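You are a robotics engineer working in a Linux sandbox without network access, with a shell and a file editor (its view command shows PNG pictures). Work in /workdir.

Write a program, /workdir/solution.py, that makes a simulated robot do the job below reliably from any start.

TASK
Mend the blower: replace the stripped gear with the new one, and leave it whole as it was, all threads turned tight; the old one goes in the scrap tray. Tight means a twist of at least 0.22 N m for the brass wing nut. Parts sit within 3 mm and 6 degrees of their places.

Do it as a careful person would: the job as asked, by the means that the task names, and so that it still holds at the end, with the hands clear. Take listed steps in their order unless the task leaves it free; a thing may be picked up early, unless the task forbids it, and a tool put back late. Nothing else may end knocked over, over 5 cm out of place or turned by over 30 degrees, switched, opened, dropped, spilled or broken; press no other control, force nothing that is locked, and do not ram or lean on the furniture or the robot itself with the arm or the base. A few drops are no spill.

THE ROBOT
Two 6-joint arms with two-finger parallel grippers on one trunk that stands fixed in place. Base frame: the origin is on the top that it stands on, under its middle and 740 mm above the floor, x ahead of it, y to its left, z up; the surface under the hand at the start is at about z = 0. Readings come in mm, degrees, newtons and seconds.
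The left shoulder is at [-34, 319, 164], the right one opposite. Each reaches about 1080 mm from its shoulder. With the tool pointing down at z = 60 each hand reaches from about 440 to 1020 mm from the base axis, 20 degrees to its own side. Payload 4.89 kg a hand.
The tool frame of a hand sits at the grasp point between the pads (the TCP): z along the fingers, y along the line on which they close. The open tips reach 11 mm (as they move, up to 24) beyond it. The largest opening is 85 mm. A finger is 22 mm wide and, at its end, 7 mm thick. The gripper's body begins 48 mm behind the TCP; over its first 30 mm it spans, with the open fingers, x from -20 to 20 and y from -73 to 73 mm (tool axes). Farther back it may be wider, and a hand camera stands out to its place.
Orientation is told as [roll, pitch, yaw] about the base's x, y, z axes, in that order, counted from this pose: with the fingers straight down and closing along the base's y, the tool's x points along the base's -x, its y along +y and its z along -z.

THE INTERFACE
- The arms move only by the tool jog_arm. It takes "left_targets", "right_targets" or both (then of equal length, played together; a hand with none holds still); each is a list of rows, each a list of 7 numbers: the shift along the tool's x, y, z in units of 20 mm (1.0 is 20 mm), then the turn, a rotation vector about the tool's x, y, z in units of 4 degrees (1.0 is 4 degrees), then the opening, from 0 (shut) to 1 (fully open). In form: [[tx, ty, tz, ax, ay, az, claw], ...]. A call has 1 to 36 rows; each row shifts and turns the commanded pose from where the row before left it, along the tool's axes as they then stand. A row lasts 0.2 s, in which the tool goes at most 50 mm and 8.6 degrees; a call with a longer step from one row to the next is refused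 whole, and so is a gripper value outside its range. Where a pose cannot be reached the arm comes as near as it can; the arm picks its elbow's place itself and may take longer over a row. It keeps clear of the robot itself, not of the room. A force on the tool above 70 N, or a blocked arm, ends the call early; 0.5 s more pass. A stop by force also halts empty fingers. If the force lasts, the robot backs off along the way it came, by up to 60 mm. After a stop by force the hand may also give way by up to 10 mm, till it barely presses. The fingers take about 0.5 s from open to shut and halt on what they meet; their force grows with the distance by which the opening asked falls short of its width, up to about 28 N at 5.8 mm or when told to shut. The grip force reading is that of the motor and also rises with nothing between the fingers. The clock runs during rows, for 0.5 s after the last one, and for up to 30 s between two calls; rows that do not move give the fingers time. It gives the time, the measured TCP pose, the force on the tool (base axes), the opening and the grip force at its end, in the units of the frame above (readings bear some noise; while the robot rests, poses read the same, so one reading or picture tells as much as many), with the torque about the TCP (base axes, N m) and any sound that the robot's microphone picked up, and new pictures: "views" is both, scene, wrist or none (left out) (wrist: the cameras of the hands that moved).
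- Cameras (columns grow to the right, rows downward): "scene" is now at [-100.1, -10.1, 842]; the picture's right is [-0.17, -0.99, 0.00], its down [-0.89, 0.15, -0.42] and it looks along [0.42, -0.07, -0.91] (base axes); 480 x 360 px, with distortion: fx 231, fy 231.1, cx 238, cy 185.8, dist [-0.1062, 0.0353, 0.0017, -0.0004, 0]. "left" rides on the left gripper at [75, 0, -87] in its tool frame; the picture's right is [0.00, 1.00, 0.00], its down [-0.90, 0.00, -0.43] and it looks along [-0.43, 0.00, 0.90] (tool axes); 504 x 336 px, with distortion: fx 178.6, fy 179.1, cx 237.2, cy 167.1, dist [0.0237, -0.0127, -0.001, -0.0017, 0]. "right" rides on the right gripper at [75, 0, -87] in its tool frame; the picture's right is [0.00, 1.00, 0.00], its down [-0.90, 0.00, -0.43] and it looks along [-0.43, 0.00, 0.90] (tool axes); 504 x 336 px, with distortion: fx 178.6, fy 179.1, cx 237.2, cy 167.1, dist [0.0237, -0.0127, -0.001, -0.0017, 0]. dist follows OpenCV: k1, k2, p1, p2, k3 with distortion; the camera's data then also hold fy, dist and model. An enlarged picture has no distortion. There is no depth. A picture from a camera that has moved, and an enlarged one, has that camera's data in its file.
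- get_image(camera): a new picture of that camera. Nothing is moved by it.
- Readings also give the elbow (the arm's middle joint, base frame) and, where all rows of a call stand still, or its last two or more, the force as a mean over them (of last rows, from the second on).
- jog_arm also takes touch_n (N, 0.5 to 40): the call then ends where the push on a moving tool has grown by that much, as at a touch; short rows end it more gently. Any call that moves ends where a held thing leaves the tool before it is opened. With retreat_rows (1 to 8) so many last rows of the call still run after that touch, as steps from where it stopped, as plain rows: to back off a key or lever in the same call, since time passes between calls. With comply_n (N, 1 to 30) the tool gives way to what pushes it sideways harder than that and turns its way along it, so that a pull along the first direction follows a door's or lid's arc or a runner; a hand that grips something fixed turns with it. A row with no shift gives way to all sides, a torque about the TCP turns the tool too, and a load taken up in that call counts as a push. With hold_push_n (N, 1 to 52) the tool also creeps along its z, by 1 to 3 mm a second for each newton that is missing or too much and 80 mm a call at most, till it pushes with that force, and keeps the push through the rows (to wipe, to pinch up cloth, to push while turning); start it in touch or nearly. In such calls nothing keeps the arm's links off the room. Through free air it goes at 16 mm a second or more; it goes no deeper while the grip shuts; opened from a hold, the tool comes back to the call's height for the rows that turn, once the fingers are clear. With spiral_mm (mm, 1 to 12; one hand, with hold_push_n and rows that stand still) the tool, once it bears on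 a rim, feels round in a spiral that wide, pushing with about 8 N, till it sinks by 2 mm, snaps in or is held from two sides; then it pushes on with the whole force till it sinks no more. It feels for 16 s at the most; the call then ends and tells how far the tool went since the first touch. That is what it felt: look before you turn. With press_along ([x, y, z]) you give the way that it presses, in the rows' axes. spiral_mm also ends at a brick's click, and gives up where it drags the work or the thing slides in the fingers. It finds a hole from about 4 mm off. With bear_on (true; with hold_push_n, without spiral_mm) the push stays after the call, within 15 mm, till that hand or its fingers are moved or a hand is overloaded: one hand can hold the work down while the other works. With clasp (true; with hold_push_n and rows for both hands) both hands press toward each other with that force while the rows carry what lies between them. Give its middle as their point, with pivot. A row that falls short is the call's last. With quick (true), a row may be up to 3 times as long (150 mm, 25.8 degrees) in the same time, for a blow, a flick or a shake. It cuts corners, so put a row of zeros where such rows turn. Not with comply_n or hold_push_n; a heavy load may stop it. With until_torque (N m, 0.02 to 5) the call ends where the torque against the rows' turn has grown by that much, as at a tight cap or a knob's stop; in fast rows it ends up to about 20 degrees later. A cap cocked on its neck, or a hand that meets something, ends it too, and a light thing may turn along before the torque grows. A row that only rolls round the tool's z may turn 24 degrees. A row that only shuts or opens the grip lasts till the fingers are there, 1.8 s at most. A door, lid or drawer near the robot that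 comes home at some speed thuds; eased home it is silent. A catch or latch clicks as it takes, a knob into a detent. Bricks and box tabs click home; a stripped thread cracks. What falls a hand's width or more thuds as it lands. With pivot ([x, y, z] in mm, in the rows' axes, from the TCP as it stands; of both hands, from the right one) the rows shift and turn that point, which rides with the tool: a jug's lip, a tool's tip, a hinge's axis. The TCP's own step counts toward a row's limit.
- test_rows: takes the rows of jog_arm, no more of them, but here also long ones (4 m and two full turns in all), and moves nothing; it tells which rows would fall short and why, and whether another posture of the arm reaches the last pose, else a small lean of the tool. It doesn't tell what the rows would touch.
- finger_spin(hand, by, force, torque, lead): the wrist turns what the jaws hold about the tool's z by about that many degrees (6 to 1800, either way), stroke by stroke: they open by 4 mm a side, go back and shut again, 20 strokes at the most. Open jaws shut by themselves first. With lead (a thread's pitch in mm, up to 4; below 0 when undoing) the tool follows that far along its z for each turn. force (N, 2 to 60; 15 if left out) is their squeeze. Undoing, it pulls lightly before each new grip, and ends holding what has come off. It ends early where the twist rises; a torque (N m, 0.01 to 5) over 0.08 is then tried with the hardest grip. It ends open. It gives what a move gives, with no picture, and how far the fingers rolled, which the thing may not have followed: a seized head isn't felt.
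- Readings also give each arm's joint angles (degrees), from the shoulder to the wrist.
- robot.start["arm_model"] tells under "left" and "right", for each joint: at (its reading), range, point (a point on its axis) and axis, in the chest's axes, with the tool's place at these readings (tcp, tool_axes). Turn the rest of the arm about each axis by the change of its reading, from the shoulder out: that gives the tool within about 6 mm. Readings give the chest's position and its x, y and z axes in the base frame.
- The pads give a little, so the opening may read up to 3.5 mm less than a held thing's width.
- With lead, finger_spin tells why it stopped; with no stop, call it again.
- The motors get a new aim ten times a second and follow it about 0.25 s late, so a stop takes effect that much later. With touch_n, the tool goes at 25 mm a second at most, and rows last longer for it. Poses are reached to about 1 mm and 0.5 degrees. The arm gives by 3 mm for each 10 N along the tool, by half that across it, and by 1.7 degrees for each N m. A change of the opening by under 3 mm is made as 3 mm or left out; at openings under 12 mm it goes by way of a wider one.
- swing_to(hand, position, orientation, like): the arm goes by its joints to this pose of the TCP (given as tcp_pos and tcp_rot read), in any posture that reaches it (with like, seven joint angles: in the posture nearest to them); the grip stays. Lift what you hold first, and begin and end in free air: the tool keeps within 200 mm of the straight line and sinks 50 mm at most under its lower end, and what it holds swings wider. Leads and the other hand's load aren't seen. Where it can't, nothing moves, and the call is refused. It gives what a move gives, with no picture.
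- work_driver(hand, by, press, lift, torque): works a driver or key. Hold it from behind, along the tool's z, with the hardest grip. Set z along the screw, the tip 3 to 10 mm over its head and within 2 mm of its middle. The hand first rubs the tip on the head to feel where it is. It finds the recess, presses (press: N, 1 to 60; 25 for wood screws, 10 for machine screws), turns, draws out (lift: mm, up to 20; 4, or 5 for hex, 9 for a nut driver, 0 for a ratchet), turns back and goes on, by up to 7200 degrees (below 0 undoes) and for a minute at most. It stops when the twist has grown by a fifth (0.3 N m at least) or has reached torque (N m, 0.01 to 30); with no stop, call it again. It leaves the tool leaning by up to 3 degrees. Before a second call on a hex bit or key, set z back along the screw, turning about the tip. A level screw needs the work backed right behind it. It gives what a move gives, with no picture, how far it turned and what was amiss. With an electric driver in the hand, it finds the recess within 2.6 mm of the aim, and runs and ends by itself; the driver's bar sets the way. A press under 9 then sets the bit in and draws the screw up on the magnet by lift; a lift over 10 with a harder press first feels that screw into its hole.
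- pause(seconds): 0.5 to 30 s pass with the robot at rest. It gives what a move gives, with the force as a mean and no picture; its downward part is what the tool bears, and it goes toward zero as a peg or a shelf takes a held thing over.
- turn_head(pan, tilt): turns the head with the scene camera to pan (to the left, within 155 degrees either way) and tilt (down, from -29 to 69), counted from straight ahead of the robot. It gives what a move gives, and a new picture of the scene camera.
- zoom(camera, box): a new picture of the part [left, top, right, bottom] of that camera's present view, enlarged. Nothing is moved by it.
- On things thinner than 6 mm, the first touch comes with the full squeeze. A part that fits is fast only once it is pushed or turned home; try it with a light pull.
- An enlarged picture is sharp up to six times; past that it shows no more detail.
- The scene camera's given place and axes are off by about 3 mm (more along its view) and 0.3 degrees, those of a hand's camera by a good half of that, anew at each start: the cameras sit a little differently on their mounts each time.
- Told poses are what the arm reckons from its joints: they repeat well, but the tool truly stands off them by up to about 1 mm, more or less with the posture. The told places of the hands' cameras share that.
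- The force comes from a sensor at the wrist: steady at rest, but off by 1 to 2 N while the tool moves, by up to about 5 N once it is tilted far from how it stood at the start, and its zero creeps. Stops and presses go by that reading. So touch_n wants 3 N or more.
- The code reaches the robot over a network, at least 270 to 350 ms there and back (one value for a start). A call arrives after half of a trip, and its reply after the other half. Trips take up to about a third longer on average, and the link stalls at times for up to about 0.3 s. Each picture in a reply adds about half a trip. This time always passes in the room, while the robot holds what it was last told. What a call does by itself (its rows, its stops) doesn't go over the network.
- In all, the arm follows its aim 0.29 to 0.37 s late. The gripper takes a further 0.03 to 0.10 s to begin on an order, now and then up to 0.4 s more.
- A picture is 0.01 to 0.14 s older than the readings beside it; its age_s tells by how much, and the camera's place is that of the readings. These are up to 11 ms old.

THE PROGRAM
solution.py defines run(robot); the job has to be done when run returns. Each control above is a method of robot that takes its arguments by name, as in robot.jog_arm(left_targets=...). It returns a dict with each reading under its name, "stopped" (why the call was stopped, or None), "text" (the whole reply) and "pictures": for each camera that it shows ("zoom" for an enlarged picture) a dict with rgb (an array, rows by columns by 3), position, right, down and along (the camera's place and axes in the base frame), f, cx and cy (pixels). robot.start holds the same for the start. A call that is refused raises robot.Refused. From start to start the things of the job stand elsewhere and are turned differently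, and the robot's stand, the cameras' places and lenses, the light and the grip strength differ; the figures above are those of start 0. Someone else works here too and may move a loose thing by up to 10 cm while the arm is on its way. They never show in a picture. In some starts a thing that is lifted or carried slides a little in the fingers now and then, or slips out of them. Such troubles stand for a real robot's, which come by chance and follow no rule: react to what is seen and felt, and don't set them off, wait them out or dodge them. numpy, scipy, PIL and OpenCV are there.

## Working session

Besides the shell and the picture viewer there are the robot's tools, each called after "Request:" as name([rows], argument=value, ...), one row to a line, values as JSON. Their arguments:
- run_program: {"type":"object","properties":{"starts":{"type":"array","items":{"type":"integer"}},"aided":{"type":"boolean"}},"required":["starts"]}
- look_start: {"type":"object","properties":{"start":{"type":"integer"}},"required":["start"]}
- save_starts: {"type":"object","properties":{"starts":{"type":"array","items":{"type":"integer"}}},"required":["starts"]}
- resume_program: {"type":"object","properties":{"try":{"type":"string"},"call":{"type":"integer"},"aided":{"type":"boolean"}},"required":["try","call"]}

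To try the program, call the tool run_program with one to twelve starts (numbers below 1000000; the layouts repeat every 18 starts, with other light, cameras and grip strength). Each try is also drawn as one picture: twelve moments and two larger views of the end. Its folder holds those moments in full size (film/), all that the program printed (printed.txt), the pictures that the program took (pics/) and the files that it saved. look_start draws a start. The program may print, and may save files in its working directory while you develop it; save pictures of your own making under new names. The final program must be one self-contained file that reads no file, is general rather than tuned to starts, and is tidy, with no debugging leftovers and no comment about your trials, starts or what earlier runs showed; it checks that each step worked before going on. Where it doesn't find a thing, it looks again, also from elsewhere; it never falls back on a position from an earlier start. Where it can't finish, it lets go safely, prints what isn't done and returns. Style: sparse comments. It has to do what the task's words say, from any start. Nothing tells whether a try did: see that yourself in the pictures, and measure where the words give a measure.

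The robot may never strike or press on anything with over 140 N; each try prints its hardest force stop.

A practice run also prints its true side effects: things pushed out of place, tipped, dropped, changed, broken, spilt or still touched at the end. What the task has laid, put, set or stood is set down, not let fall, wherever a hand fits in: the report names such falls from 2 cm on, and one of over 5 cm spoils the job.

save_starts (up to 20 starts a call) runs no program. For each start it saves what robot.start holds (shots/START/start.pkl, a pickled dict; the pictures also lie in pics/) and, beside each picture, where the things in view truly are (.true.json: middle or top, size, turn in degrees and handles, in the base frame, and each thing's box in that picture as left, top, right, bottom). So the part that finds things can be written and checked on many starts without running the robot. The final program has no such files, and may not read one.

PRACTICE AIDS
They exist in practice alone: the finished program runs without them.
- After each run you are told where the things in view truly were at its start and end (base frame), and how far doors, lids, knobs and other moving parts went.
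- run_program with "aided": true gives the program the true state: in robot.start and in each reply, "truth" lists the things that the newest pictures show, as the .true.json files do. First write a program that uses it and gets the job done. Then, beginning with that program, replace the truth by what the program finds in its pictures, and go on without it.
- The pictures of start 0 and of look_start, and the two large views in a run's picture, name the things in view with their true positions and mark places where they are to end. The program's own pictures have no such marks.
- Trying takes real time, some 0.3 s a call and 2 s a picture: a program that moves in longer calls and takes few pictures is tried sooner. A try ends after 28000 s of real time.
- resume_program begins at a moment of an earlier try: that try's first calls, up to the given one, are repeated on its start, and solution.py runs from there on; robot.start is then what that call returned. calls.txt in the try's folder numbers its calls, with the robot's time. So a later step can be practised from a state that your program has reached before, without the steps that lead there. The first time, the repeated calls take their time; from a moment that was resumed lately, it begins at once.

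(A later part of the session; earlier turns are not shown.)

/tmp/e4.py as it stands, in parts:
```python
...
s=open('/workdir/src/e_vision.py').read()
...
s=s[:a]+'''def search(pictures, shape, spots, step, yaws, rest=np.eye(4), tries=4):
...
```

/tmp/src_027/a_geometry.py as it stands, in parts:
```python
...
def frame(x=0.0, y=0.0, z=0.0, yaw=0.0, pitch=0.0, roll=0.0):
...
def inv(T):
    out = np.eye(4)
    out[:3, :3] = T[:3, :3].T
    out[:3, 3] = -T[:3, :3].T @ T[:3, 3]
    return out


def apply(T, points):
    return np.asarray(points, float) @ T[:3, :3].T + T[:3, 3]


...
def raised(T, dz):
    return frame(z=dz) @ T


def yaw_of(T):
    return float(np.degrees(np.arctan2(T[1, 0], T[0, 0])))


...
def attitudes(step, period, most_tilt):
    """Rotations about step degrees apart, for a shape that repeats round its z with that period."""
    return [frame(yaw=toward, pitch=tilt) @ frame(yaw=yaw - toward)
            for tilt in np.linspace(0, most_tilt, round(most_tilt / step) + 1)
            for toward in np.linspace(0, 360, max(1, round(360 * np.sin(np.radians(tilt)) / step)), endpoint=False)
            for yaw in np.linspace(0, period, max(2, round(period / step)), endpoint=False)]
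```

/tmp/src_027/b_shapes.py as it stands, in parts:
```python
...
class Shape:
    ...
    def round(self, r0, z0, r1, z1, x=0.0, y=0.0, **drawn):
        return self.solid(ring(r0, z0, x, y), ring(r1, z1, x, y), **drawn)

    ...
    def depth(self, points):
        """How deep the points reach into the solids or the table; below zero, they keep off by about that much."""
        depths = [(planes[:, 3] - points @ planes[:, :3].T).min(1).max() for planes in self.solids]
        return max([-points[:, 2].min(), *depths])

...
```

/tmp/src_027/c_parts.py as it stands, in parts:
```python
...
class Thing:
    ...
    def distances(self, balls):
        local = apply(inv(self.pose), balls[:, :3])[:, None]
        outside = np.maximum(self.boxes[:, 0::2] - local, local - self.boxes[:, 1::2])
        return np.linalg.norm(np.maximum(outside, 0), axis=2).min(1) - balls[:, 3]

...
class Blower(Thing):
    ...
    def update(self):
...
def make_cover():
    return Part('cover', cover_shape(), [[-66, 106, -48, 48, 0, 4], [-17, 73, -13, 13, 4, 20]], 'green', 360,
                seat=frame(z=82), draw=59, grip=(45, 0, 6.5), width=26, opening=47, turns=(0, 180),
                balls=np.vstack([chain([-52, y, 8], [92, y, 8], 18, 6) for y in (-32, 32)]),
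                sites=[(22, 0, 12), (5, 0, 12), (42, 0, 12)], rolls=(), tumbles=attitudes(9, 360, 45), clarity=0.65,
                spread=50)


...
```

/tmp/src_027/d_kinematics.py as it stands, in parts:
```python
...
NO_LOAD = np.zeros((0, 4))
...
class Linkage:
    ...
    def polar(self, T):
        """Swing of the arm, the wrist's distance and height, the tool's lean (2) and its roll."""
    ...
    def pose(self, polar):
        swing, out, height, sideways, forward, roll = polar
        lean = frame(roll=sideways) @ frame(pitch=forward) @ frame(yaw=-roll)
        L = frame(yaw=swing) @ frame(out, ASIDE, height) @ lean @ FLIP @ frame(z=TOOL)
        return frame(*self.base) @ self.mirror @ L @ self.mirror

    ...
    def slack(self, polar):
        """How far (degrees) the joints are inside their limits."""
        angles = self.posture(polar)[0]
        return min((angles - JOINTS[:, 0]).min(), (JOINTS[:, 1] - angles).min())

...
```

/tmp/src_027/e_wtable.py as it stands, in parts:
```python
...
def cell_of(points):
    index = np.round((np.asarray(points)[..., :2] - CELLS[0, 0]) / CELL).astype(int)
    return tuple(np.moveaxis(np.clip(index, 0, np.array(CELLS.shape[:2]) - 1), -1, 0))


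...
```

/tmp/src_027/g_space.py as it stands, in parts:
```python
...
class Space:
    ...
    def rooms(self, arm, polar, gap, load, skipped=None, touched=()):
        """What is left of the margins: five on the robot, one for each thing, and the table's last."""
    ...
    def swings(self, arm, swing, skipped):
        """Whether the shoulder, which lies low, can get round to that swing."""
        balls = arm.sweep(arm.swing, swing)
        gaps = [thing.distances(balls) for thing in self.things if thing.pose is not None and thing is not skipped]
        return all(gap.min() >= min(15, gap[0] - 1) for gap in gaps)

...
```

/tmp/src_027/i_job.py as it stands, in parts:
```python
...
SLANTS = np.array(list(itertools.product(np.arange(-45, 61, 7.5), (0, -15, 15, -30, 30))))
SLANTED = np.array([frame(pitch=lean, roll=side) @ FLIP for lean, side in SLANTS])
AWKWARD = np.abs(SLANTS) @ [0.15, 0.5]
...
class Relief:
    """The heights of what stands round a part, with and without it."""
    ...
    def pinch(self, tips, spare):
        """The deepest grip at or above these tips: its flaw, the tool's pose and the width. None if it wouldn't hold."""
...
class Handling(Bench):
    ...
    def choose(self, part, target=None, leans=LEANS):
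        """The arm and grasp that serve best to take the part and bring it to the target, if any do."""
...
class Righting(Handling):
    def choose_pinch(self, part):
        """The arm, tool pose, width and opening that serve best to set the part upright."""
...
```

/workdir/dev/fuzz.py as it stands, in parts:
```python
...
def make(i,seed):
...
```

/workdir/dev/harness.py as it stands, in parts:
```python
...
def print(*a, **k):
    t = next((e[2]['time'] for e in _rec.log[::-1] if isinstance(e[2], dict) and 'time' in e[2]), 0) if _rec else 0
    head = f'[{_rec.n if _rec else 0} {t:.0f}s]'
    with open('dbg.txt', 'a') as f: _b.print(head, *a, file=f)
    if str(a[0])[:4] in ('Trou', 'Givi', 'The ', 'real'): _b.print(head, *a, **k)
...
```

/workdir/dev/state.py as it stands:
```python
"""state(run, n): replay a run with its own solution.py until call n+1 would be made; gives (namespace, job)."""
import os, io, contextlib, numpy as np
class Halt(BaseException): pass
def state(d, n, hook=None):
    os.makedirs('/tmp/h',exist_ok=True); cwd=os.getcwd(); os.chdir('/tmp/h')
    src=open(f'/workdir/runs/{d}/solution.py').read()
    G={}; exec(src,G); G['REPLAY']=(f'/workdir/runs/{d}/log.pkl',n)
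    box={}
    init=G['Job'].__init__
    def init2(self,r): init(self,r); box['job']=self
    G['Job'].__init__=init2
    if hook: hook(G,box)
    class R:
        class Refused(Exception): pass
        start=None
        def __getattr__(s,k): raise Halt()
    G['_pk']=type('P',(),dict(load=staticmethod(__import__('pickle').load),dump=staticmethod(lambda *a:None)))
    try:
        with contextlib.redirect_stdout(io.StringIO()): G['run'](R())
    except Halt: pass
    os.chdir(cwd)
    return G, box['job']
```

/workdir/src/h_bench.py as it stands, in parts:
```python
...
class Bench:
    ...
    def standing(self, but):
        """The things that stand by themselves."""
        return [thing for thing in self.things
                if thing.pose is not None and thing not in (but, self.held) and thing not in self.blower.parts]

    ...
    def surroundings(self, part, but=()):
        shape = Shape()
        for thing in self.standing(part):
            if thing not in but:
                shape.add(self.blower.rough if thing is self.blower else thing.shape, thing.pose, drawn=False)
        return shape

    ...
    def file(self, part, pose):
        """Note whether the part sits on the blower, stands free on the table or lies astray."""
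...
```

```bash
cd /workdir; head -30 runs/031_start307/dbg.txt | cut -c1-160; sed -n '/\[10[0-9] /,/\[13[0-9] /p' runs/031_start307/dbg.txt | cut -c1-180 | head -40
```

```text
[4 6s] find blower None [319. -85.] 104 -> [ 315. -102.] -46 0.37
[5 6s]   go left [ 36. 254. 685.] [ 45. 100. 763.  -0.   0.  -0.] 2 685
[7 10s]   go right [  36. -255.  685.] [ 45. 100. 763.  -0.   0.  -0.] 2 685
[9 14s] leaflet [ 493. -105.] 52 0.24
[9 14s] leaflet [440. -15.] 48 0.11
[9 14s] leaflet [-92. 155.] -89 0.1
[9 14s] leaflet [ 23. 305.] 45 0.09
[9 14s] leaflet [360.  39.] -41 0.12
[10 18s] leaflet [ 497. -105.] 51 0.22
[10 18s] leaflet [375.  51.] 47 0.09
[10 18s] leaflet [-84.  90.] 58 0.12
[10 18s] leaflet [ -8. 327.] 45 0.06
[10 18s] leaflet [-84.  89.] 58 0.13
[11 22s] leaflet [ 486. -105.] 52 0.24
[11 22s] leaflet [380.   6.] 61 0.09
[11 22s] leaflet [-114.  142.] -82 0.1
[11 22s] leaflet [  3. 324.] 45 0.1
[11 22s] leaflet [ 344. -101.] -46 0.09
[13 26s] find scrap tray None [108.  83.] 64 -> [107.  81.] 131 0.25
[15 28s] find new gear None [ 417. -313.] 35 -> [ 418. -315.] -3 0.43
[15 28s] choose crank None ('left', 0, 0, 40)
[16 28s]   go left [ 352. -141.  228.] [  50.  618.  306.   -0.    0. -100.] 2 685
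[18 35s]   sight blower [ 0.28 -0.08 -0.44 -0.03  0.03  0.56] 0.53
[19 35s]   go left [ 353. -141.  278.] [ 50. 618. 356.  -0.   0.  -0.] 2 278
[21 40s]   sight blower [-0.38 -0.9   0.12  0.01 -0.02 -0.11] 0.61
[22 40s]   go left [ 352. -141.  228.] [ 50. 618. 306.  -0.   0. 100.] 2 278
[24 45s]   sight blower [1.31 0.19 0.12 0.   0.03 0.05] 0.43
[24 45s] mount left [ 0.69  0.01 -0.49 -0.11 -0.03 -0.03] [0.54, 0.61, 0.43] [ 315.07 -103.09   -0.17] -45.78 0.05
[25 45s]   go left [ 356. -145.  237.] [ 50. 637. 314.   0.   3.   4.] 2 236
[27 50s]   sight blower [ 0.01  0.07 -0.03  0.02 -0.05 -0.06] 0.62
[103 250s]   gripped cover 26.0 [-0.8  0.5  0.2] [-0.35 -0.24  0.05] [ 0.17 -0.2  -0.64  0.28 -0.28  0.07]
[106 256s]   held cover [-0.72  0.39  0.47 -0.32  0.06 -0.03] 0.77 0 0 0 26.0
[107 256s]   go left [ 172. -241.  116.] [ 69. 656. 194.   0.  -0.   9.] 4 240
[108 259s] Trouble: the cover has slipped out.
[110 261s]   go left [ 186. -209.  290.] [ 67. 627. 368.  -0.   0.  -0.] 2 290
[114 263s]   go left [ 285. -167.  194.] [ 57. 614. 272.  -0.   0. -80.] 4 330
[117 270s]   go left [ 285. -217.  194.] [ 59. 662. 272.  -0.   0.  80.] 4 330
[119 278s]     ranks 0.76/0/0.4 0.65/0/0.4 0.65/0/0.4 0.65/0/0.4 0.65/0/0.4 0.65/0/0.4 0.52/0/0.3 0.52/0/0.3 0.65/0/0.4 0.65/0/0.4 0.52/0/0.3 0.65/0/0.4
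[119 278s] inspect cover [ 242. -224.    0.] 57 -> [ 243. -225.   10.] tilt 0 0.64
[119 278s] file cover seated False stands False free False [  18. -140.  -82.    0.    0.   10.]
[119 278s] pinch cover right [60. 15.] 26 13 hope 33 grip 27 cost 81
[120 278s]   go left [ 36. 254. 685.] [ 45. 100. 763.  -0.   0.  -0.] 2 685
[122 300s]   go right [ 250. -232.  120.] [-12. 339.  73.  37.  53.  36.] 2 685
[125 314s]   pinched cover 26.3 26.8 [1.7 2.2 1. ] [ 1.38 -0.4   0.25 -0.1  -0.    0.  ]
[127 319s]   go right [351. 239. 129.] [  71.  651.   86.  -59.  -16. -100.] 4 330
[130 338s]   laid cover -4.5
```

View /workdir/runs/031_start307/pics/335_left.png

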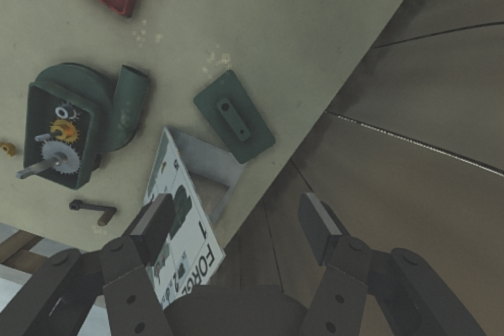

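```bash
cd /workdir; cat src/d_kinematics.py src/f_arm.py
```

```text
# ---------------------------------------------------------------- the arms' geometry

UPPER, FORE, WRIST, ASIDE, TOOL = 425.0, 392.0, 100.0, 134.0, 242.1
JOINTS = np.array([[-165, 165], [-90, 107], [20, 155], [-60, 265], [-172, 172]])
MAST = np.vstack([chain([0, 0, 0], [0, 0, 170], 48, 4), chain([-25, 0, 200], [-190, 0, 850], 35, 12),
                  chain([-110, -30, 850], [-110, 30, 850], 60, 2)])
HAND = np.vstack([chain([0, -42, -64], [0, 42, -64], 30, 3), chain([0, 0, -100], [0, 0, -262], 45, 5),
                  [[78, 0, -98, 30]]])
NO_LOAD = np.zeros((0, 4))


def finger_balls(gap):
    return np.array([[x, side * (gap / 2 + y), z, r] for side in (-1, 1)
                     for x, y, z, r in ((-6, 3.5, 17, 6), (6, 3.5, 17, 6), (0, 4, 0, 12), (0, 10, -25, 16))])


class Linkage:
    """One arm in its elbow-up posture. The left arm is the mirror image of the right."""

    def __init__(self, base):
        self.base = np.array(base, float)
        self.side = -np.sign(base[1])
        self.mirror = np.diag([1.0, self.side, 1.0, 1.0])
        self.foot = chain([*base[:2], 20], self.base, 72, 4)

    def local(self, T):
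        return self.mirror @ frame(*-self.base) @ T @ self.mirror

    def polar(self, T):
        """Swing of the arm, the wrist's distance and height, the tool's lean (2) and its roll."""
        L = self.local(T)
        centre = L[:3, 3] - TOOL * L[:3, 2]
        radius = max(np.hypot(*centre[:2]), ASIDE + 1e-3)
        swing = wrap(np.degrees(np.arctan2(centre[1], centre[0]) - np.arcsin(ASIDE / radius)))
        R = (frame(yaw=-swing) @ L @ FLIP)[:3, :3]
        sideways, forward, turn = Rotation.from_matrix(R).as_euler('XYZ', degrees=True)[[0, 1, 2]]
        return np.array([swing, np.sqrt(radius ** 2 - ASIDE ** 2), centre[2], sideways, forward, -turn])

    def pose(self, polar):
        swing, out, height, sideways, forward, roll = polar
        lean = frame(roll=sideways) @ frame(pitch=forward) @ frame(yaw=-roll)
        L = frame(yaw=swing) @ frame(out, ASIDE, height) @ lean @ FLIP @ frame(z=TOOL)
        return frame(*self.base) @ self.mirror @ L @ self.mirror

    @staticmethod
    def posture(polar):
        """The angles of the joints that have limits, and the direction of the wrist's middle link."""
        swing, out, height, sideways, forward, roll = polar
        ahead = unit(np.cross([0, 1, 0], (frame(roll=sideways) @ frame(pitch=forward))[:3, 2]))
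        x, z = out - WRIST * ahead[0], height - WRIST * ahead[2]
        bend = np.arccos(np.clip((x * x + z * z - UPPER ** 2 - FORE ** 2) / (2 * UPPER * FORE), -1, 1))
        rise = np.arctan2(x, z) - np.arctan2(FORE * np.sin(bend), UPPER + FORE * np.cos(bend))
        return np.r_[swing, np.degrees([rise, bend, rise + bend + np.arctan2(ahead[2], ahead[0])]), roll], ahead

    def slack(self, polar):
        """How far (degrees) the joints are inside their limits."""
        angles = self.posture(polar)[0]
        return min((angles - JOINTS[:, 0]).min(), (JOINTS[:, 1] - angles).min())

    def links(self, polar):
        """Balls round the links from the shoulder to the wrist."""
        (swing, rise, *_), ahead = self.posture(polar)
        y, centre = np.array([0, 1.0, 0]), np.array([polar[1], ASIDE, polar[2]])
        elbow, wrist = UPPER * frame(pitch=rise)[:3, 2], centre - WRIST * ahead - ASIDE * y
        balls = np.vstack([chain(60 * y, 152 * y, 62, 3), chain(138 * y, elbow + 138 * y, 54, 8)[1:],
                           chain(elbow + 150 * y, elbow, 60, 3), chain(elbow, wrist, 42, 9)[1:],
                           chain(wrist + 45 * y, wrist + ASIDE * y, 44, 2),
                           chain(wrist + ASIDE * y - 18 * ahead, centre, 44, 3)])
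        balls[:, :3] = apply(frame(*self.base) @ self.mirror @ frame(yaw=swing), balls[:, :3])
        return balls

    def sweep(self, first, last):
        """Balls round what the shoulder's housing passes between two swings."""
        a = np.radians(np.linspace(first, last, 20))
        return [*self.base, 62] + 152 * np.c_[-np.sin(a), self.side * np.cos(a), np.zeros((20, 2))]


def carried(T, balls):
    return np.c_[apply(T, balls[:, :3]), balls[:, 3]]


def room_between(a, b):
    return float((cdist(a[:, :3], b[:, :3]) - a[:, None, 3] - b[None, :, 3]).min())


# ---------------------------------------------------------------- talking to the robot

class Stuck(Exception):
    """A step can't be done as planned."""


class Link:
    """Makes the robot's calls and keeps the newest readings."""

    def __init__(self, robot):
        self.robot, self.readings = robot, robot.start

    def __call__(self, control, **arguments):
        try:
            reply = getattr(self.robot, control)(**arguments)
        except self.robot.Refused as refusal:
            raise Stuck(f'{control} was refused: {refusal}')
        if 'left_tcp_pos' in reply:
            self.readings = reply
        return reply

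    def zoom(self, camera, whole, points, margin, screen=None):
        """An enlarged picture of the points, given the camera's whole view."""
        pixels = whole.pixels(points)
        pad = margin * whole.scale(np.mean(points, axis=0))
        low, high = np.clip(pixels.min(0) - pad, 0, whole.size), np.clip(pixels.max(0) + pad, 0, whole.size)
        size = whole.size * np.clip(np.max((high - low) / whole.size), 1 / 6, 0.8)
        corner = np.clip((low + high - size) / 2, 0, whole.size - size)
        reply = self('zoom', camera=camera, box=[int(v) for v in (*corner, *(corner + size))])
        return Picture(reply['pictures']['zoom'], whole.mount, screen)


class Arm(Linkage):
    PARK = np.array([45.0, 100, 763, 0, 0, 0])

    def __init__(self, name, link):
        start = link.readings
        super().__init__(np.add(start['arm_model'][name]['point'][0], start['chest position']))
        self.name, self.link = name, link
        self.opening = 85.0
        self.held, self.hold, self.idle_twist, self.mid_roll = None, None, 0.0, 0.0
        self.camera = Picture(start['pictures'][name], np.zeros(6))
        self.bracket = inv(self.at) @ self.camera.told
        self.calibrated = False

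    def reading(self, what):
        return np.array(self.link.readings[f'{self.name}_{what}'], float)

    @property
    def at(self):
        return frame(*self.reading('tcp_pos'), *self.reading('tcp_rot')[::-1]) @ FLIP

    @property
    def gap(self):
        return float(self.reading('finger_gap'))

    @property
    def swing(self):
        return float(self.reading('joint angles')[0])

    @property
    def load(self):
        return carried(self.hold, self.held.balls) if self.held else NO_LOAD

    @property
    def state(self):
        """What the hand is like on its way: the gap, the load and the part held."""
        return self.gap if self.held else max(self.gap, self.opening), self.load, self.held

    def fold(self):
        """Draw the hand up over the shoulder, which stays as it is."""
        T = self.pose([self.swing, *self.PARK[1:]]) @ FLIP
        self.link('swing_to', hand=self.name, position=T[:3, 3].tolist(), orientation=[0, 0, yaw_of(T)],
                  like=[self.swing, -20, 0, 42, 22, 90, 0])

    def row(self, step=np.zeros(6)):
        return [*(float(v) for v in np.asarray(step) / [20, 20, 20, 4, 4, 4]), self.opening / 85]

    def steps(self, way, pace, turn=8.0):
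        """Poses along a way (of polar places), at most pace mm and turn degrees apart."""
        poses = [self.pose(way[0])]
        for a, b in zip(way, way[1:]):
            probe = [self.pose(a + (b - a) * t) for t in np.linspace(0, 1, 9)]
            moves = np.array([step_between(p, q) for p, q in zip(probe, probe[1:])])
            longest = np.linalg.norm(moves.reshape(-1, 2, 3), axis=2).max(0) * 8
            count = int(np.ceil(max(longest[0] / pace, longest[1] / turn) - 1e-3))
            poses += [self.pose(a + (b - a) * (k + 1) / count) for k in range(count)]
        return poses

    def rows(self, way, pace, turn=8.0):
        poses = self.steps(way, pace, turn)
        return [self.row(step_between(a, b)) for a, b in zip(poses, poses[1:])] or [self.row()]

    def jog(self, rows, **options):
        """Run the rows; tells why they stopped early, if they did."""
        stopped = None
        while rows and not stopped:
            stopped = self.link('jog_arm', **{f'{self.name}_targets': rows[:36]}, **options)['stopped']
            rows = rows[36:]
        if self.held and self.opening == 0 and self.gap < 3:
            raise Stuck(f'the {self.held.name} has slipped out')
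        return stopped

    def can(self, way):
        for pace in (60, 120, 240):
            rows = self.rows(way, pace, pace / 4)
            if len(rows) <= 36:
                return 'fall short' not in self.link('test_rows', **{f'{self.name}_targets': rows})['text']
        return False

    def follow(self, way, pace, turn=8.0):
        for _ in range(2):
            stopped = self.jog(self.rows(way, pace, turn) + [self.row()])
            off = norm(step_between(self.at, self.pose(way[-1]))[:3])
            if stopped or off > 25:
                break
            if off < 5:
                return
            way = [self.polar(self.at), way[-1]]
        raise Stuck(f'the {self.name} hand did not arrive: {stopped or "it fell short"}')

    def move(self, goal, pace=15.0):
        self.follow([self.polar(self.at), self.polar(goal)], pace, 6.0)

    def settle(self, goal):
        for _ in range(2):
            off = step_between(self.at, goal)
            if max(norm(off[:3]), norm(off[3:])) > 0.75:
                self.move(goal, pace=5)

    def creep(self, by, touch, gently=12.0, way=UP):
        """Go that far along the way, the last stretch gently; tells whether the hand met something."""
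        ahead = way @ self.at[:3, :3] * np.sign(by)
        rows, slow = [], min(abs(by), gently)
        for length, pace in ((abs(by) - slow, 5), (slow, 2)):
            count = int(np.ceil(length / pace))
            rows += [self.row(np.r_[ahead * length / count, 0, 0, 0]) for _ in range(count)]
        return bool(self.jog(rows + [self.row()], touch_n=touch))

    def grip(self, opening):
        self.opening = opening
        self.jog([self.row()])

    def rest(self):
        """The force on the tool, standing still."""
        self.jog([self.row()] * 2)
        return self.reading('ft_force')

    def look(self, points, margin, screen):
        self.camera.told = self.at @ self.bracket
        screen.add(gripper_shape(self.gap), self.at, drawn=False)
        return self.link.zoom(self.name, self.camera, points, margin, screen)
```

```bash
cd /workdir; cat > dev/t_307.py <<'E'
import sys; sys.path.insert(0,'/workdir/dev')
from state import state
import numpy as np, itertools, collections, pickle, time
G,job=state('031_start307',212)
globals().update({k:v for k,v in G.items() if not k.startswith('__')})
np.set_printoptions(precision=1,suppress=True,linewidth=160)
part=job.cover
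print(job.leaflet.pose[:2,3], yaw_of(job.leaflet.pose), part.pose[:3,3], yaw_of(part.pose))
print('cover in leaflet', apply(inv(job.leaflet.pose)@part.pose,[[22,0,12],[5,0,12],[42,0,12]]))
relief=Relief(part,job.surroundings(part))
turned=[(awkward, frame(yaw=yaw) @ slant) for awkward, slant in zip(AWKWARD, SLANTED) for yaw in range(0, 360, 10)]
n=0; why=collections.Counter(); best=[]
for k in range(len(turned)):
  for site in apply(part.pose,part.sites):
    grip=relief.pinch(frame(*site)@turned[k][1]@frame(0,0,11),13)
    if not grip: continue
    flaw,tool,width=grip
    for arm in job.arms:
        p=arm.polar(tool)
        if arm.slack(p)<0: why[arm.name,'slack']+=1; continue
        if not job.space.swings(arm,p[0],part): why[arm.name,'swing']+=1; continue
        r=np.minimum(*[job.space.rooms(arm,arm.polar(T),width+13,NO_LOAD,part,job.things) for T in (tool,raised(tool,85))])
        why[arm.name,int(r[:-1].argmin()) if r[:-1].min()<0 else 'ok']+=1
        best.append((r[:-1].min(),arm.name,SLANTS[k//36],k%36*10,round(flaw),r))
print(why)
for b in sorted(best,key=lambda b:-b[0])[:12]: print(b)
E
time python dev/t_307.py
```

```text
real	1m5.002s
user	1m6.153s
sys	0m0.452s
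```

```bash
cd /workdir; sed -i "s/if not k.startswith('__')})/if not k.startswith('__') and k!='print'})/" dev/t_307.py; time python dev/t_307.py; git status --short 2>/dev/null | head; ls
```

```text
[ 492.8 -104.9] 51.51179237429951 [414.8 190.6   0.8] -161.4607981428305
cover in leaflet [[164.2 257.   12.8]
 [178.5 247.7  12.9]
 [147.5 267.9  12.8]]
Counter()
dbg.txt
dev
pics
runs
shots
solution.py
src
start0
real	1m14.202s
user	1m15.487s
sys	0m0.408s
```

```bash
cd /workdir; rm -f dbg.txt; cat dev/build.py; cat > dev/t_307.py <<'E'
import sys; sys.path.insert(0,'/workdir/dev')
from state import state
import numpy as np, itertools, collections, pickle, time
G,job=state('031_start307',212)
import os; os.chdir('/tmp/h')
globals().update({k:v for k,v in G.items() if not k.startswith('__') and k!='print'})
G['print']=print
np.set_printoptions(precision=1,suppress=True,linewidth=160)
part=job.cover
part.sites=np.array([(22,0,12),(22,0,20),(0,0,20),(45,0,20),(62,0,20)],float)
t=time.time(); 
try: print(job.choose_pinch(part))
except Exception as e: print(e)
print(time.time()-t)
print(job.choose(part))
relief=Relief(part,job.surroundings(part))
turned=[(awkward, frame(yaw=yaw) @ slant) for awkward, slant in zip(AWKWARD, SLANTED) for yaw in range(0, 360, 10)]
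n=0; why=collections.Counter(); best=[]
for k in range(len(turned)):
  for site in apply(part.pose,part.sites):
    grip=relief.pinch(frame(*site)@turned[k][1]@frame(0,0,11),13)
    if not grip: continue
    flaw,tool,width=grip
    for arm in job.arms:
        p=arm.polar(tool)
        if arm.slack(p)<0: why[arm.name,'slack']+=1; continue
        if not job.space.swings(arm,p[0],part): why[arm.name,'swing']+=1; continue
        r=np.minimum(*[job.space.rooms(arm,arm.polar(T),width+13,NO_LOAD,part,job.things) for T in (tool,raised(tool,85))])
        why[arm.name,int(r[:-1].argmin()) if r[:-1].min()<0 else 'ok']+=1
        best.append((r[:-1].min(),arm.name,SLANTS[k//36],k%36*10,round(flaw),r))
print(why)
for b in sorted(best,key=lambda b:-b[0])[:12]: print(b)
E
time python dev/t_307.py
```

```text
"""build.py [final | dev] [extra.py] [log.pkl N]"""
import glob, sys, re
a=sys.argv[1:]
src=''.join(open(f).read() for f in sorted(glob.glob('/workdir/src/*.py')))
if a[0]=='final':
    src=''.join(l for l in src.splitlines(True) if not l.rstrip().endswith('#dbg'))
else:
    rest=a[1:]
    if rest and rest[0].endswith('.py'): src+='\n\n'+open(rest.pop(0)).read()
    src+='\nREPLAY = %r\n'%((rest[0],int(rest[1])) if rest else None,)+open('/workdir/dev/harness.py').read()
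open('/workdir/solution.py','w').write(src)
compile(src,'solution.py','exec'); print(len(src.splitlines()),'lines')
pinch cover left [0. 0.] 28 13 hope 0 grip 20 cost 24
(<Arm object at 0x7f0645313cb0>, array([[ -1. ,  -0.2,   0. , 355.9],
       [ -0.2,   1. ,   0. , 171.5],
       [  0. ,   0. ,  -1. ,  33.9],
       [  0. ,   0. ,   0. ,   1. ]]), np.float64(27.959248535542088), np.float64(40.95924853554209))
0.3238224983215332
choose cover None ('left', 180, -15, 75)
(<Arm object at 0x7f0645313cb0>, array([[ 1. , -0. , -0.3, 51.3],
       [-0. , -1. ,  0. , -0. ],
       [-0.3,  0. , -1. , 32.9],
       [ 0. ,  0. ,  0. ,  1. ]]))
Counter({('left', 'ok'): 58, ('right', 'ok'): 47, ('right', 5): 12, ('left', 7): 2, ('right', 7): 2, ('left', 6): 1})
(np.float64(60.2068589265682), 'left', array([-15.,   0.]), 10, 19, array([  84.9,   60.3,  248.9,  158.1,  405.1,  182.9,  138.7,   60.2,  244.9,  147.9, 1000. ,  447.8,  392.3,  160.4]))
(np.float64(60.2068589265682), 'left', array([15.,  0.]), 190, 19, array([  84.9,   60.3,  248.9,  158.1,  405.1,  182.9,  138.7,   60.2,  244.9,  147.9, 1000. ,  447.8,  392.3,  104.5]))
(np.float64(57.18842670674114), 'right', array([-22.5,   0. ]), 20, 2, array([ 481. ,   57.2,  496.3,  106.4,  208.9,   79.9,  138.2,   65.2,  101.1,  153.9, 1000. ,  237.5,  242.5,  164.1]))
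(np.float64(57.18842670674114), 'right', array([22.5,  0. ]), 200, 2, array([ 310.5,   57.2,  496.3,  106.4,  208.9,   79.9,  138.2,   65.2,  101.1,  153.9, 1000. ,  237.5,  242.5,  119.5]))
(np.float64(57.188426706741126), 'left', array([-22.5,   0. ]), 20, 2, array([  81. ,   57.2,  246. ,  157.5,  398. ,  164.6,  149.9,   76.5,  225.7,  158.5, 1000. ,  424.9,  385.8,  164.1]))
(np.float64(57.188426706741126), 'left', array([22.5,  0. ]), 200, 2, array([  81. ,   57.2,  246. ,  157.5,  398. ,  164.6,  149.9,   76.5,  225.7,  158.5, 1000. ,  424.9,  385.8,  119.5]))
(np.float64(57.18747157121901), 'left', array([-22.5,   0. ]), 20, 2, array([  89.2,   57.2,  255.1,  162.7,  394.9,  166.1,  145.5,   62.6,  226.8,  154.2, 1000. ,  428.3,  380.7,  147.8]))
(np.float64(57.18747157121901), 'left', array([22.5,  0. ]), 200, 2, array([  89.2,   57.2,  255.1,  162.7,  394.9,  166.1,  145.5,   62.6,  226.8,  154.2, 1000. ,  428.3,  380.7,  101.7]))
(np.float64(57.00088060187551), 'left', array([-22.5,   0. ]), 30, 36, array([ 108.8,   57. ,  245.8,  155.5,  396.9,  159. ,  153.3,   66. ,  212.1,  161.7, 1000. ,  410.1,  370.4,  160.8]))
(np.float64(57.000880601875494), 'right', array([-22.5,   0. ]), 30, 36, array([ 460.4,   57. ,  499.4,  108.9,  211.6,   67.7,  135.9,   66. ,   91.8,  154.7, 1000. ,  236.4,  229.4,  160.8]))
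(np.float64(57.00088060187548), 'left', array([22.5,  0. ]), 210, 36, array([ 108.8,   57. ,  245.8,  155.5,  396.9,  159. ,  153.3,   66. ,  212.1,  161.7, 1000. ,  410.1,  370.4,  118.1]))
(np.float64(57.00088060187548), 'right', array([22.5,  0. ]), 210, 36, array([ 191. ,   57. ,  499.4,  108.9,  211.6,   67.7,  135.9,   66. ,   91.8,  154.7, 1000. ,  236.4,  229.4,  118.1]))
real	1m17.666s
user	1m19.289s
sys	0m0.416s
```

```bash
cd /workdir; python - <<'E'
p='src/c_parts.py'; s=open(p).read()
old="""                sites=[(22, 0, 12), (5, 0, 12), (42, 0, 12)], rolls=(), tumbles=attitudes(9, 360, 45), clarity=0.65,
                spread=50)"""
new="""                sites=[(22, 0, 12), (22, 0, 20), (42, 0, 20), (2, 0, 20), (58, 0, 20)], rolls=(),
                tumbles=attitudes(9, 360, 45), clarity=0.65, spread=50)"""
assert old in s; open(p,'w').write(s.replace(old,new))
E
cat dev/t_pinch.py dev/fuzz.py dev/lib.py; nproc
```

```text
from drops import *
from multiprocessing import Pool
import io, contextlib
cv2.setNumThreads(1)
def setup(rec,pose):
    L=rec['L']
    class R:
        Refused=Exception; start=L[0][2]
    J=Job(R); rd=lambda n:next(e[2] for e in L[n::-1] if isinstance(e[2],dict) and 'left_tcp_pos' in e[2])
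    J.link.readings=rd([i for i,e in enumerate(L) if e[0]=='turn_head'][1])
    for a in J.arms: J.space.note_parked(a)
    J.link.readings=rd(rec['views'][-1][0])
    J.arm=[a for a in J.arms if a.name==rec['arm']][0]; J.arm.calibrated=True
    for t in J.things: t.pose=rec['things'][t.name]
    by={t.name:t for t in J.things}
    J.blower.parts.clear(); J.blower.parts.update({by[n]:l for n,l in rec['parts'].items()}); J.blower.update()
    part=by[rec['name']]; part.pose=pose
    return J,part
def one(k):
    rec,pose=RECS[k]
    J,part=setup(rec,pose); f=io.StringIO(); t0=time.time()
    with contextlib.redirect_stdout(f):
        J.file(part,pose)
        if part.astray:
            try:
                arm,tool,width,opening=J.choose_pinch(part)
                c,T=setting(part,inv(tool)@part.pose,width)
                print('final tilt',round(tilt_of(T@inv(part.rest))),'out',round(J.way_out(part)[0]))
            except Stuck as e: print(e)
    print(rec['run'][4:],np.round(apply(inv(J.blower.pose)@pose,part.middle)),'tilt',round(tilt_of(pose)),f.getvalue().replace('\n',' | ').split(']',1)[1],round(time.time()-t0,1),flush=True)
RECS=[]
for n in sys.argv[1:]:
    P=load(f'/workdir/dev/fallen_{n}.pkl')
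    RECS+=[(r,P[r['run']]) for r in drops({'gear':'stripped'}.get(n,n)) if r['run'] in P]
with Pool(2) as P: P.map(one,range(len(RECS)),1)
from lib import *
import io,contextlib,copy,traceback
from multiprocessing import Pool
LAY=load('lay.pkl'); TB=load('tables.pkl')
class Fake:
    Refused=KeyboardInterrupt
    def __init__(s,i): s.start=TB[i]['start']; s.r=copy.deepcopy(TB[i]['readings']); s.rows=0
    def test_rows(s,**k): return {'text':'ok'}
    def jog_arm(s,**k):
        for arm in s.job.arms:
            rows=k.get(arm.name+'_targets')
            if rows:
                T=arm.at
                for r in rows: T=nudged(T,np.array(r[:6])*[20,20,20,4,4,4]); s.rows+=1
                s.r=dict(s.r); s.r[arm.name+'_tcp_pos']=T[:3,3]; s.r[arm.name+'_tcp_rot']=Rotation.from_matrix((T@FLIP)[:3,:3]).as_euler('ZYX',degrees=True)[::-1]
                s.r[arm.name+'_finger_gap']=rows[-1][6]*85 or s.width; s.r[arm.name+'_joint angles']=[arm.polar(T)[0]]
        return dict(s.r,stopped=None)
class Sim(Job):
    def sight(s,thing,reach=0):
        if thing in s.true: 
            if norm(step_between(thing.pose,s.true[thing])[:3])>25: raise Gone(thing)
            s.place(thing,s.true.pop(thing))
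    def seek(s,thing):
        s.hover(apply(thing.pose,thing.middle)[:2],290); thing.lost=thing.astray=False
        if thing in s.true: s.place(thing,s.true.pop(thing))
    def sight_held(s): pass
    def sight_on_blower(s,part,turned=0): return s.blower.parts[part]
    def calibrate(s,thing):
        arm=s.arm; top=max(thing.shape.corners[:,2].max(),60); arm.opening=85; n=0
        for roll,above in ((-100,45),(0,95),(100,45)):
            pose=s.space.vantage(arm,apply(thing.pose,thing.shape.corners.mean(0)),top+above,roll)
            if pose is not None and s.space.go(arm,pose): s.sight(thing); n+=1
        if n<3: print('NOTE calib views',n,thing.name,arm.name)
        arm.calibrated=n>1
    def lower(s,goal,gently=20,beyond=8): s.arm.creep(goal[2,3]-s.arm.at[2,3],6); return 0.0
    def unscrew(s): s.arm.creep(8,6)
    def run_down(s): s.arm.creep(-8,6); return True
    def tighten(s): pass
    def pinch_up(s,part):
        print('NOTE pinch',part.name)
        c=s.choose_pinch(part); s.link.robot.width=c[2]; s.choose_pinch=lambda p:c
        try: super().pinch_up(part)
        finally: del s.choose_pinch
    def meddle(s,thing):
        if s.rng.random()<s.rate and thing not in s.blower.parts and thing is not s.blower and thing not in s.true:
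            for _ in range(50):
                a=s.rng.uniform(0,2*np.pi); d=s.rng.uniform(40,100)
                P=frame(d*np.cos(a),d*np.sin(a))@thing.pose
                if ok(s,thing,P,8): s.true[thing]=P; print('NOTE moved',thing.name,np.round(P[:2,3])); return
    def take_hold(s,part,*a): s.link.robot.width=part.width; s.meddle(part); super().take_hold(part,*a)
    def bring(s,t): s.meddle(t); return super().bring(t)
def ok(J,thing,P,m):
    pts=apply(P,np.vstack([thing.corners,thing.shape.dots(15)])); pts=pts[pts[:,2]<90]; b=np.c_[pts,np.zeros(len(pts))]
    return (J.space.table.within[cell_of(pts)].min()>20 and J.base[cell_of(pts)].min()>m and all(o.distances(b).min()>m and
        thing_d(thing,P,o)>m for o in J.standing(thing)))
def thing_d(thing,P,o):
    old,thing.pose=thing.pose,P; pts=apply(o.pose,o.corners); d=thing.distances(np.c_[pts,np.zeros(len(pts))]).min(); thing.pose=old; return d
def make(i,seed):
    rng=np.random.default_rng(1000*seed+i); T=LAY[i]; R=Fake(i); J=R.job=Sim(R); J.link.readings=R.r; J.true={}; J.rng=rng; J.rate=0.25*(seed>0)
    for a in J.arms: J.space.note_parked(a)
    t=J.space.table=Table.__new__(Table); t.within=Table.depth(CELLS,TB[i]['box'])
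    J.base=np.minimum(np.linalg.norm(CELLS,axis=2)-60,np.min([np.linalg.norm(CELLS-a.base[:2],axis=2)-95 for a in J.arms],0))
    l=T['leaflet']; J.leaflet.pose=frame(*l['centre'][:2],0,l['yaw']+90)@frame(-96.5)
    tr=T['scrap tray']
    for thing,c,yaw,d,dy in ((J.blower,T['brass wing nut']['centre'],T['brass wing nut']['yaw'],70,35),(J.tray,tr.get('top') or tr['centre'],tr['yaw'],60,20),(J.new,T['new gear']['centre'],T['new gear']['yaw'],80,30)):
        for k in range(300):
            f=(seed>0)*(1+k/100); P=frame(*(np.array(c[:2])+f*rng.uniform(-d,d,2)),0,yaw+f*rng.uniform(-dy,dy))
            if not seed or ok(J,thing,P,25): break
        J.place(thing,P)
    pts=np.c_[CELLS.reshape(-1,2),np.full(CELLS.size//2,10.0),np.zeros(CELLS.size//2)]
    t.bare=np.min([t.within,J.base,*(o.distances(pts).reshape(t.within.shape)-8 for o in (J.leaflet,J.blower,J.tray))],0)
    return J
def one(a):
    J=make(*a); f=io.StringIO(); t0=time.time(); res='ok'
    where=' '.join(f'{x.name[:3]} {np.round(x.pose[:2,3]).astype(int)} {yaw_of(x.pose):.0f}' for x in (J.blower,J.tray,J.new))
    with contextlib.redirect_stdout(f):
        try:
            for n,step,part in J.steps(): J.attempt(step,part)
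            n='withdraw'; J.withdraw()
        except Stuck as e: res=f'FAIL {n}: {e}'
        except Exception: res='BUG '+traceback.format_exc()
    o=f.getvalue(); open(f'/tmp/fz_{a[0]}_{a[1]}.txt','w').write(where+'\n'+o)
    L=o.split('\n')
    notes=[l for l in L if l.startswith(('Trouble','NOTE')) and 'where it was' not in l and 'moved' not in l]
    leans=[l[7:].replace("'",'') for l in L if l.startswith('choose') and (l.endswith('None') or abs(int(l.split(',')[2]))>8)]
    print(a,res,f'{time.time()-t0:.0f}s rows {J.link.robot.rows}',where if res!='ok' else '',list(dict.fromkeys(notes)) or '',list(dict.fromkeys(leans))[:4] or '',flush=True)
if __name__=='__main__':
    jobs=[tuple(map(int,x.split(','))) for x in sys.argv[1:] if ',' in x]+[(i,int(s)) for s in sys.argv[1:] if ',' not in s for i in range(18)]
    with Pool(2) as P: P.map(one,jobs,1)
import glob, pickle, json, sys, time
for _f in sorted(glob.glob('/workdir/src/*.py')): exec(compile(open(_f).read(), _f, 'exec'))
def load(f): return pickle.load(open(f,'rb'))
def truths(i):
    T={}
    for f in glob.glob(f'/workdir/shots/{i}/pics/*.true.json'):
        for t in json.load(open(f))['things']: T[t['name']]=t
    return T
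def sheet(ims,cols,out='/tmp/m.png'):
    ims=[i if i.ndim==3 else np.dstack([i]*3) for i in ims]
    h=max(i.shape[0] for i in ims); w=max(i.shape[1] for i in ims)
    W=np.zeros((h*((len(ims)+cols-1)//cols),w*cols,3),np.uint8)
    for k,i in enumerate(ims): W[h*(k//cols):h*(k//cols)+i.shape[0],w*(k%cols):w*(k%cols)+i.shape[1]]=i
    cv2.imwrite(out,W)
def overlay(p,items,up=1,gamma=0.65):
    im=cv2.resize((255*(p.rgb/max(np.percentile(p.rgb,99.5),1)).clip(0,1)**gamma).astype(np.uint8)[...,::-1],None,fx=up,fy=up,interpolation=cv2.INTER_CUBIC)
    for shape,T in items:
        _,uv,_=p.trace(shape,T,700)
        for u,v in (uv+0.5)*up-0.5: cv2.circle(im,(int(round(u)),int(round(v))),1 if up>1 else 0,(255,0,255),-1)
    return im
def label(im,t):
    im=np.ascontiguousarray(im); cv2.putText(im,t,(4,16),0,0.5,(0,255,255),1); return im
def loadlog(d):
    log=load(d if d.endswith('.pkl') else f'/workdir/runs/{d}/log.pkl')
    for _,_,r in log:
        if isinstance(r,dict):
            for p in (r.get('pictures') or {}).values():
                if 'png' in p: p['rgb']=cv2.imdecode(np.frombuffer(p.pop('png'),np.uint8),1)
    return log
np.set_printoptions(precision=2, suppress=True, linewidth=200)
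def sightings(pattern='*'):
    for f in sorted(glob.glob(f'/workdir/dev/h/{pattern}.pkl')):
        recs=load(f)
        for r in recs:
            r['run']=f.split('/')[-1][:-4]; sc=Shape(); sc.solids=r['solids']; r['pic']=Picture(r['data'],r['mount'],sc)
        yield from recs
def part_named(n): return {'cover':make_cover,'wing nut':make_nut,'crank':make_crank}.get(n,lambda:make_gear(n,'gold' if 'new' in n else 'brown',.5 if 'new' in n else .35))()
def blower_of(r): return Blower({part_named(n):l for n,l in r['parts'].items()})
2
```

```bash
cd /workdir/dev; cat > fuzz_drop.py <<'E'
from fuzz import *
cv2.setNumThreads(1)
def trial(a):
    i,seed,name=a
    J=make(i,0); rng=np.random.default_rng(seed*100+i); part=getattr(J,name)
    J.arm=J.arms[rng.integers(2)]; J.arm.calibrated=True
    for p in (J.crank,J.nut,J.cover,J.old):
        J.blower.parts.pop(p,None); p.pose=None
        if p is part: break
    J.blower.update()
    for _ in range(5000):
        lie=rng.integers(len(part.lies))
        P=frame(rng.uniform(100,650),rng.uniform(-550,550),0,rng.uniform(0,360))@part.lies[lie]
        dots=apply(P,part.shape.dots(4)); b=np.c_[dots,np.zeros(len(dots))]
        if J.space.table.within[cell_of(dots)].min()<5 or J.base[cell_of(dots)].min()<5: continue
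        part.pose=P
        if J.surroundings(part).depth(dots)>0.3: continue
        d={o.name:o.distances(b).min() for o in J.standing(part)}
        if min(d.values())<25: break
    f=io.StringIO(); t0=time.time(); res='ok'
    with contextlib.redirect_stdout(f):
        J.file(part,P)
        if part.astray or not J.choose(part):
            try: J.choose_pinch(part)
            except Stuck as e: res='FAIL'
    near=min(d,key=d.get)
    print(res,a,'lie',lie,near,round(d[near]),np.round(P[:2,3]),'in blower',np.round(apply(inv(J.blower.pose)@P,part.middle)),f.getvalue().strip().split('\n')[-1][:70],f'{time.time()-t0:.0f}s',flush=True)
if __name__=='__main__':
    jobs=[(i,int(s),n) for n in sys.argv[1].split(',') for s in sys.argv[2:] for i in range(18)]
    with Pool(2) as P: P.map(trial,jobs,1)
E
timeout 560 python fuzz_drop.py cover 1 2 > /tmp/fd_cover.txt 2>&1; sort /tmp/fd_cover.txt | cut -c1-170
```

```text
ok (0, 1, 'cover') lie 0 blower 20 [376. -37.] in blower [-170.  192.   10.] choose cover None ('right', 0, 0, 0) 0s
ok (0, 2, 'cover') lie 0 blower 0 [ 297. -284.] in blower [71. 88. 10.] pinch cover left [0. 0.] 28 13 hope 0 grip 18 cost 19 1s
ok (1, 1, 'cover') lie 0 blower 0 [ 457. -227.] in blower [177.  -0.  10.] pinch cover left [0. 0.] 29 13 hope 0 grip 22 cost 22 1s
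ok (1, 2, 'cover') lie 0 new gear 14 [ 306. -320.] in blower [ 139. -174.   10.] choose cover None ('left', 0, 0, 5) 0s
ok (10, 1, 'cover') lie 0 leaflet 22 [ 471. -143.] in blower [154. 262.  10.] choose cover None ('left', 0, 0, 43) 0s
ok (10, 2, 'cover') lie 0 scrap tray 21 [354. 341.] in blower [-311.  139.   10.] choose cover None ('left', 180, 0, 11) 0s
ok (11, 1, 'cover') lie 0 blower 4 [ 402. -296.] in blower [-48. 148.  10.] choose cover None ('left', 180, 0, 14) 0s
ok (11, 2, 'cover') lie 0 new gear 0 [ 299. -464.] in blower [170.  82.  10.] pinch cover right [15.  0.] 27 13 hope 4 grip 2 cost 28 2s
ok (12, 1, 'cover') lie 0 blower 0 [ 322. -109.] in blower [ 40. 103.  10.] pinch cover left [0. 0.] 28 13 hope 0 grip 24 cost 25 1s
ok (12, 2, 'cover') lie 0 leaflet 22 [ 555. -102.] in blower [139. 322.  10.] choose cover None ('left', 180, 0, 1) 0s
ok (13, 1, 'cover') lie 0 scrap tray 16 [353. 549.] in blower [-407. -134.   10.] choose cover None ('left', 180, 0, 20) 0s
ok (13, 2, 'cover') lie 0 new gear 6 [ 147. -259.] in blower [379.  96.  10.] choose cover None ('left', 180, 0, 4) 0s
ok (14, 1, 'cover') lie 0 leaflet 0 [ 455. -108.] in blower [157. 256.  10.] pinch cover left [0. 0.] 28 13 hope 0 grip 24 cost 25 1s
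ok (14, 2, 'cover') lie 0 blower 24 [ 335. -112.] in blower [ 37. 163.  10.] choose cover None ('left', 180, 0, 5) 0s
ok (15, 1, 'cover') lie 0 scrap tray 2 [432.  49.] in blower [  6. 258.  10.] choose cover None ('right', 180, 0, 3) 0s
ok (15, 2, 'cover') lie 0 new gear 14 [ 388. -465.] in blower [ 328. -118.   10.] choose cover None ('right', 180, 0, 9) 0s
ok (16, 1, 'cover') lie 0 blower 0 [ 401. -206.] in blower [141. 109.  10.] pinch cover left [0. 0.] 26 13 hope 0 grip 1 cost 1 1s
ok (16, 2, 'cover') lie 0 leaflet 1 [ 356. -515.] in blower [ 303. -139.   10.] choose cover None ('right', 0, 0, 8) 1s
ok (17, 1, 'cover') lie 0 scrap tray 11 [191. 243.] in blower [-230.  220.   10.] choose cover None ('right', 180, 0, 40) 0s
ok (17, 2, 'cover') lie 0 leaflet 9 [ 488. -215.] in blower [271.  74.  10.] choose cover None ('right', 0, 0, 6) 0s
ok (2, 1, 'cover') lie 0 new gear 12 [ 160. -170.] in blower [361. 155.  10.] choose cover None ('left', 0, 0, 0) 0s
ok (2, 2, 'cover') lie 0 blower 0 [292.  63.] in blower [122.  17.  10.] pinch cover left [7.5 0. ] 27 13 hope 2 grip 2 cost 7 1s
ok (3, 1, 'cover') lie 0 leaflet 0 [ 599. -463.] in blower [470. 410.  10.] pinch cover left [ 60. -15.] 26 13 hope 33 grip 19 cost 103 20s
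ok (3, 2, 'cover') lie 0 scrap tray 0 [342. 236.] in blower [-211.  194.   10.] pinch cover left [0. 0.] 27 13 hope 0 grip 13 cost 13 1s
ok (4, 1, 'cover') lie 0 blower 19 [136.  42.] in blower [209.  -4.  10.] choose cover None ('right', 180, 0, 14) 0s
ok (4, 2, 'cover') lie 0 leaflet 7 [547. 130.] in blower [-200.  135.   10.] choose cover None ('right', 0, 0, 1) 0s
ok (5, 1, 'cover') lie 0 blower 12 [351.  -6.] in blower [163.  69.  10.] pinch cover left [0. 0.] 28 13 hope 0 grip 4 cost 5 1s
ok (5, 2, 'cover') lie 0 blower 0 [309.  14.] in blower [132.  39.  10.] pinch cover right [-15.   0.] 31 13 hope 4 grip 33 cost 37 2s
ok (6, 1, 'cover') lie 0 new gear 1 [ 205. -196.] in blower [380. 178.  10.] choose cover None ('right', 0, 0, 0) 0s
ok (6, 2, 'cover') lie 0 new gear 0 [ 244. -239.] in blower [399. 214.  10.] pinch cover left [0. 0.] 27 13 hope 0 grip 2 cost 22 1s
ok (7, 1, 'cover') lie 0 blower 0 [ 226. -307.] in blower [108.  28.  10.] pinch cover left [7.5 0. ] 27 13 hope 2 grip 2 cost 5 1s
ok (7, 2, 'cover') lie 0 leaflet 6 [ 391. -182.] in blower [ 20. 216.  10.] choose cover None ('left', 0, -8, 49) 0s
ok (8, 1, 'cover') lie 0 new gear 6 [ 448. -420.] in blower [494. 285.  10.] choose cover None ('left', 180, -8, 32) 0s
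ok (8, 2, 'cover') lie 0 blower 0 [483. 161.] in blower [-72. 141.  10.] pinch cover right [0. 0.] 28 13 hope 0 grip 7 cost 11 1s
ok (9, 1, 'cover') lie 0 blower 0 [ 139. -242.] in blower [ 109. -101.   10.] pinch cover left [0. 0.] 27 13 hope 0 grip 0 cost 21 1s
ok (9, 2, 'cover') lie 0 scrap tray 0 [176. 265.] in blower [-261. -438.   10.] pinch cover right [0. 0.] 28 13 hope 0 grip 12 cost 16 2s
```

```bash
cd /workdir/dev; timeout 570 python fuzz_drop.py crank,nut,old 1 2 > /tmp/fd_rest.txt 2>&1; grep -c ^ok /tmp/fd_rest.txt; grep -v ^ok /tmp/fd_rest.txt | cut -c1-170
```

```text
105
FAIL (11, 1, 'nut') lie 2 blower 0 [ 236. -333.] in blower [56.  2. 11.] file wing nut seated False stands False free False [  56.    2.  -89.  5s
FAIL (2, 2, 'nut') lie 0 blower 0 [342.  70.] in blower [63. 55. 10.] file wing nut seated False stands False free False [  63.   55. -110.  5s
FAIL (2, 2, 'old') lie 0 blower 0 [342.  70.] in blower [63. 55. 12.] file stripped gear seated False stands False free False [ 63.  55. -54 7s
```

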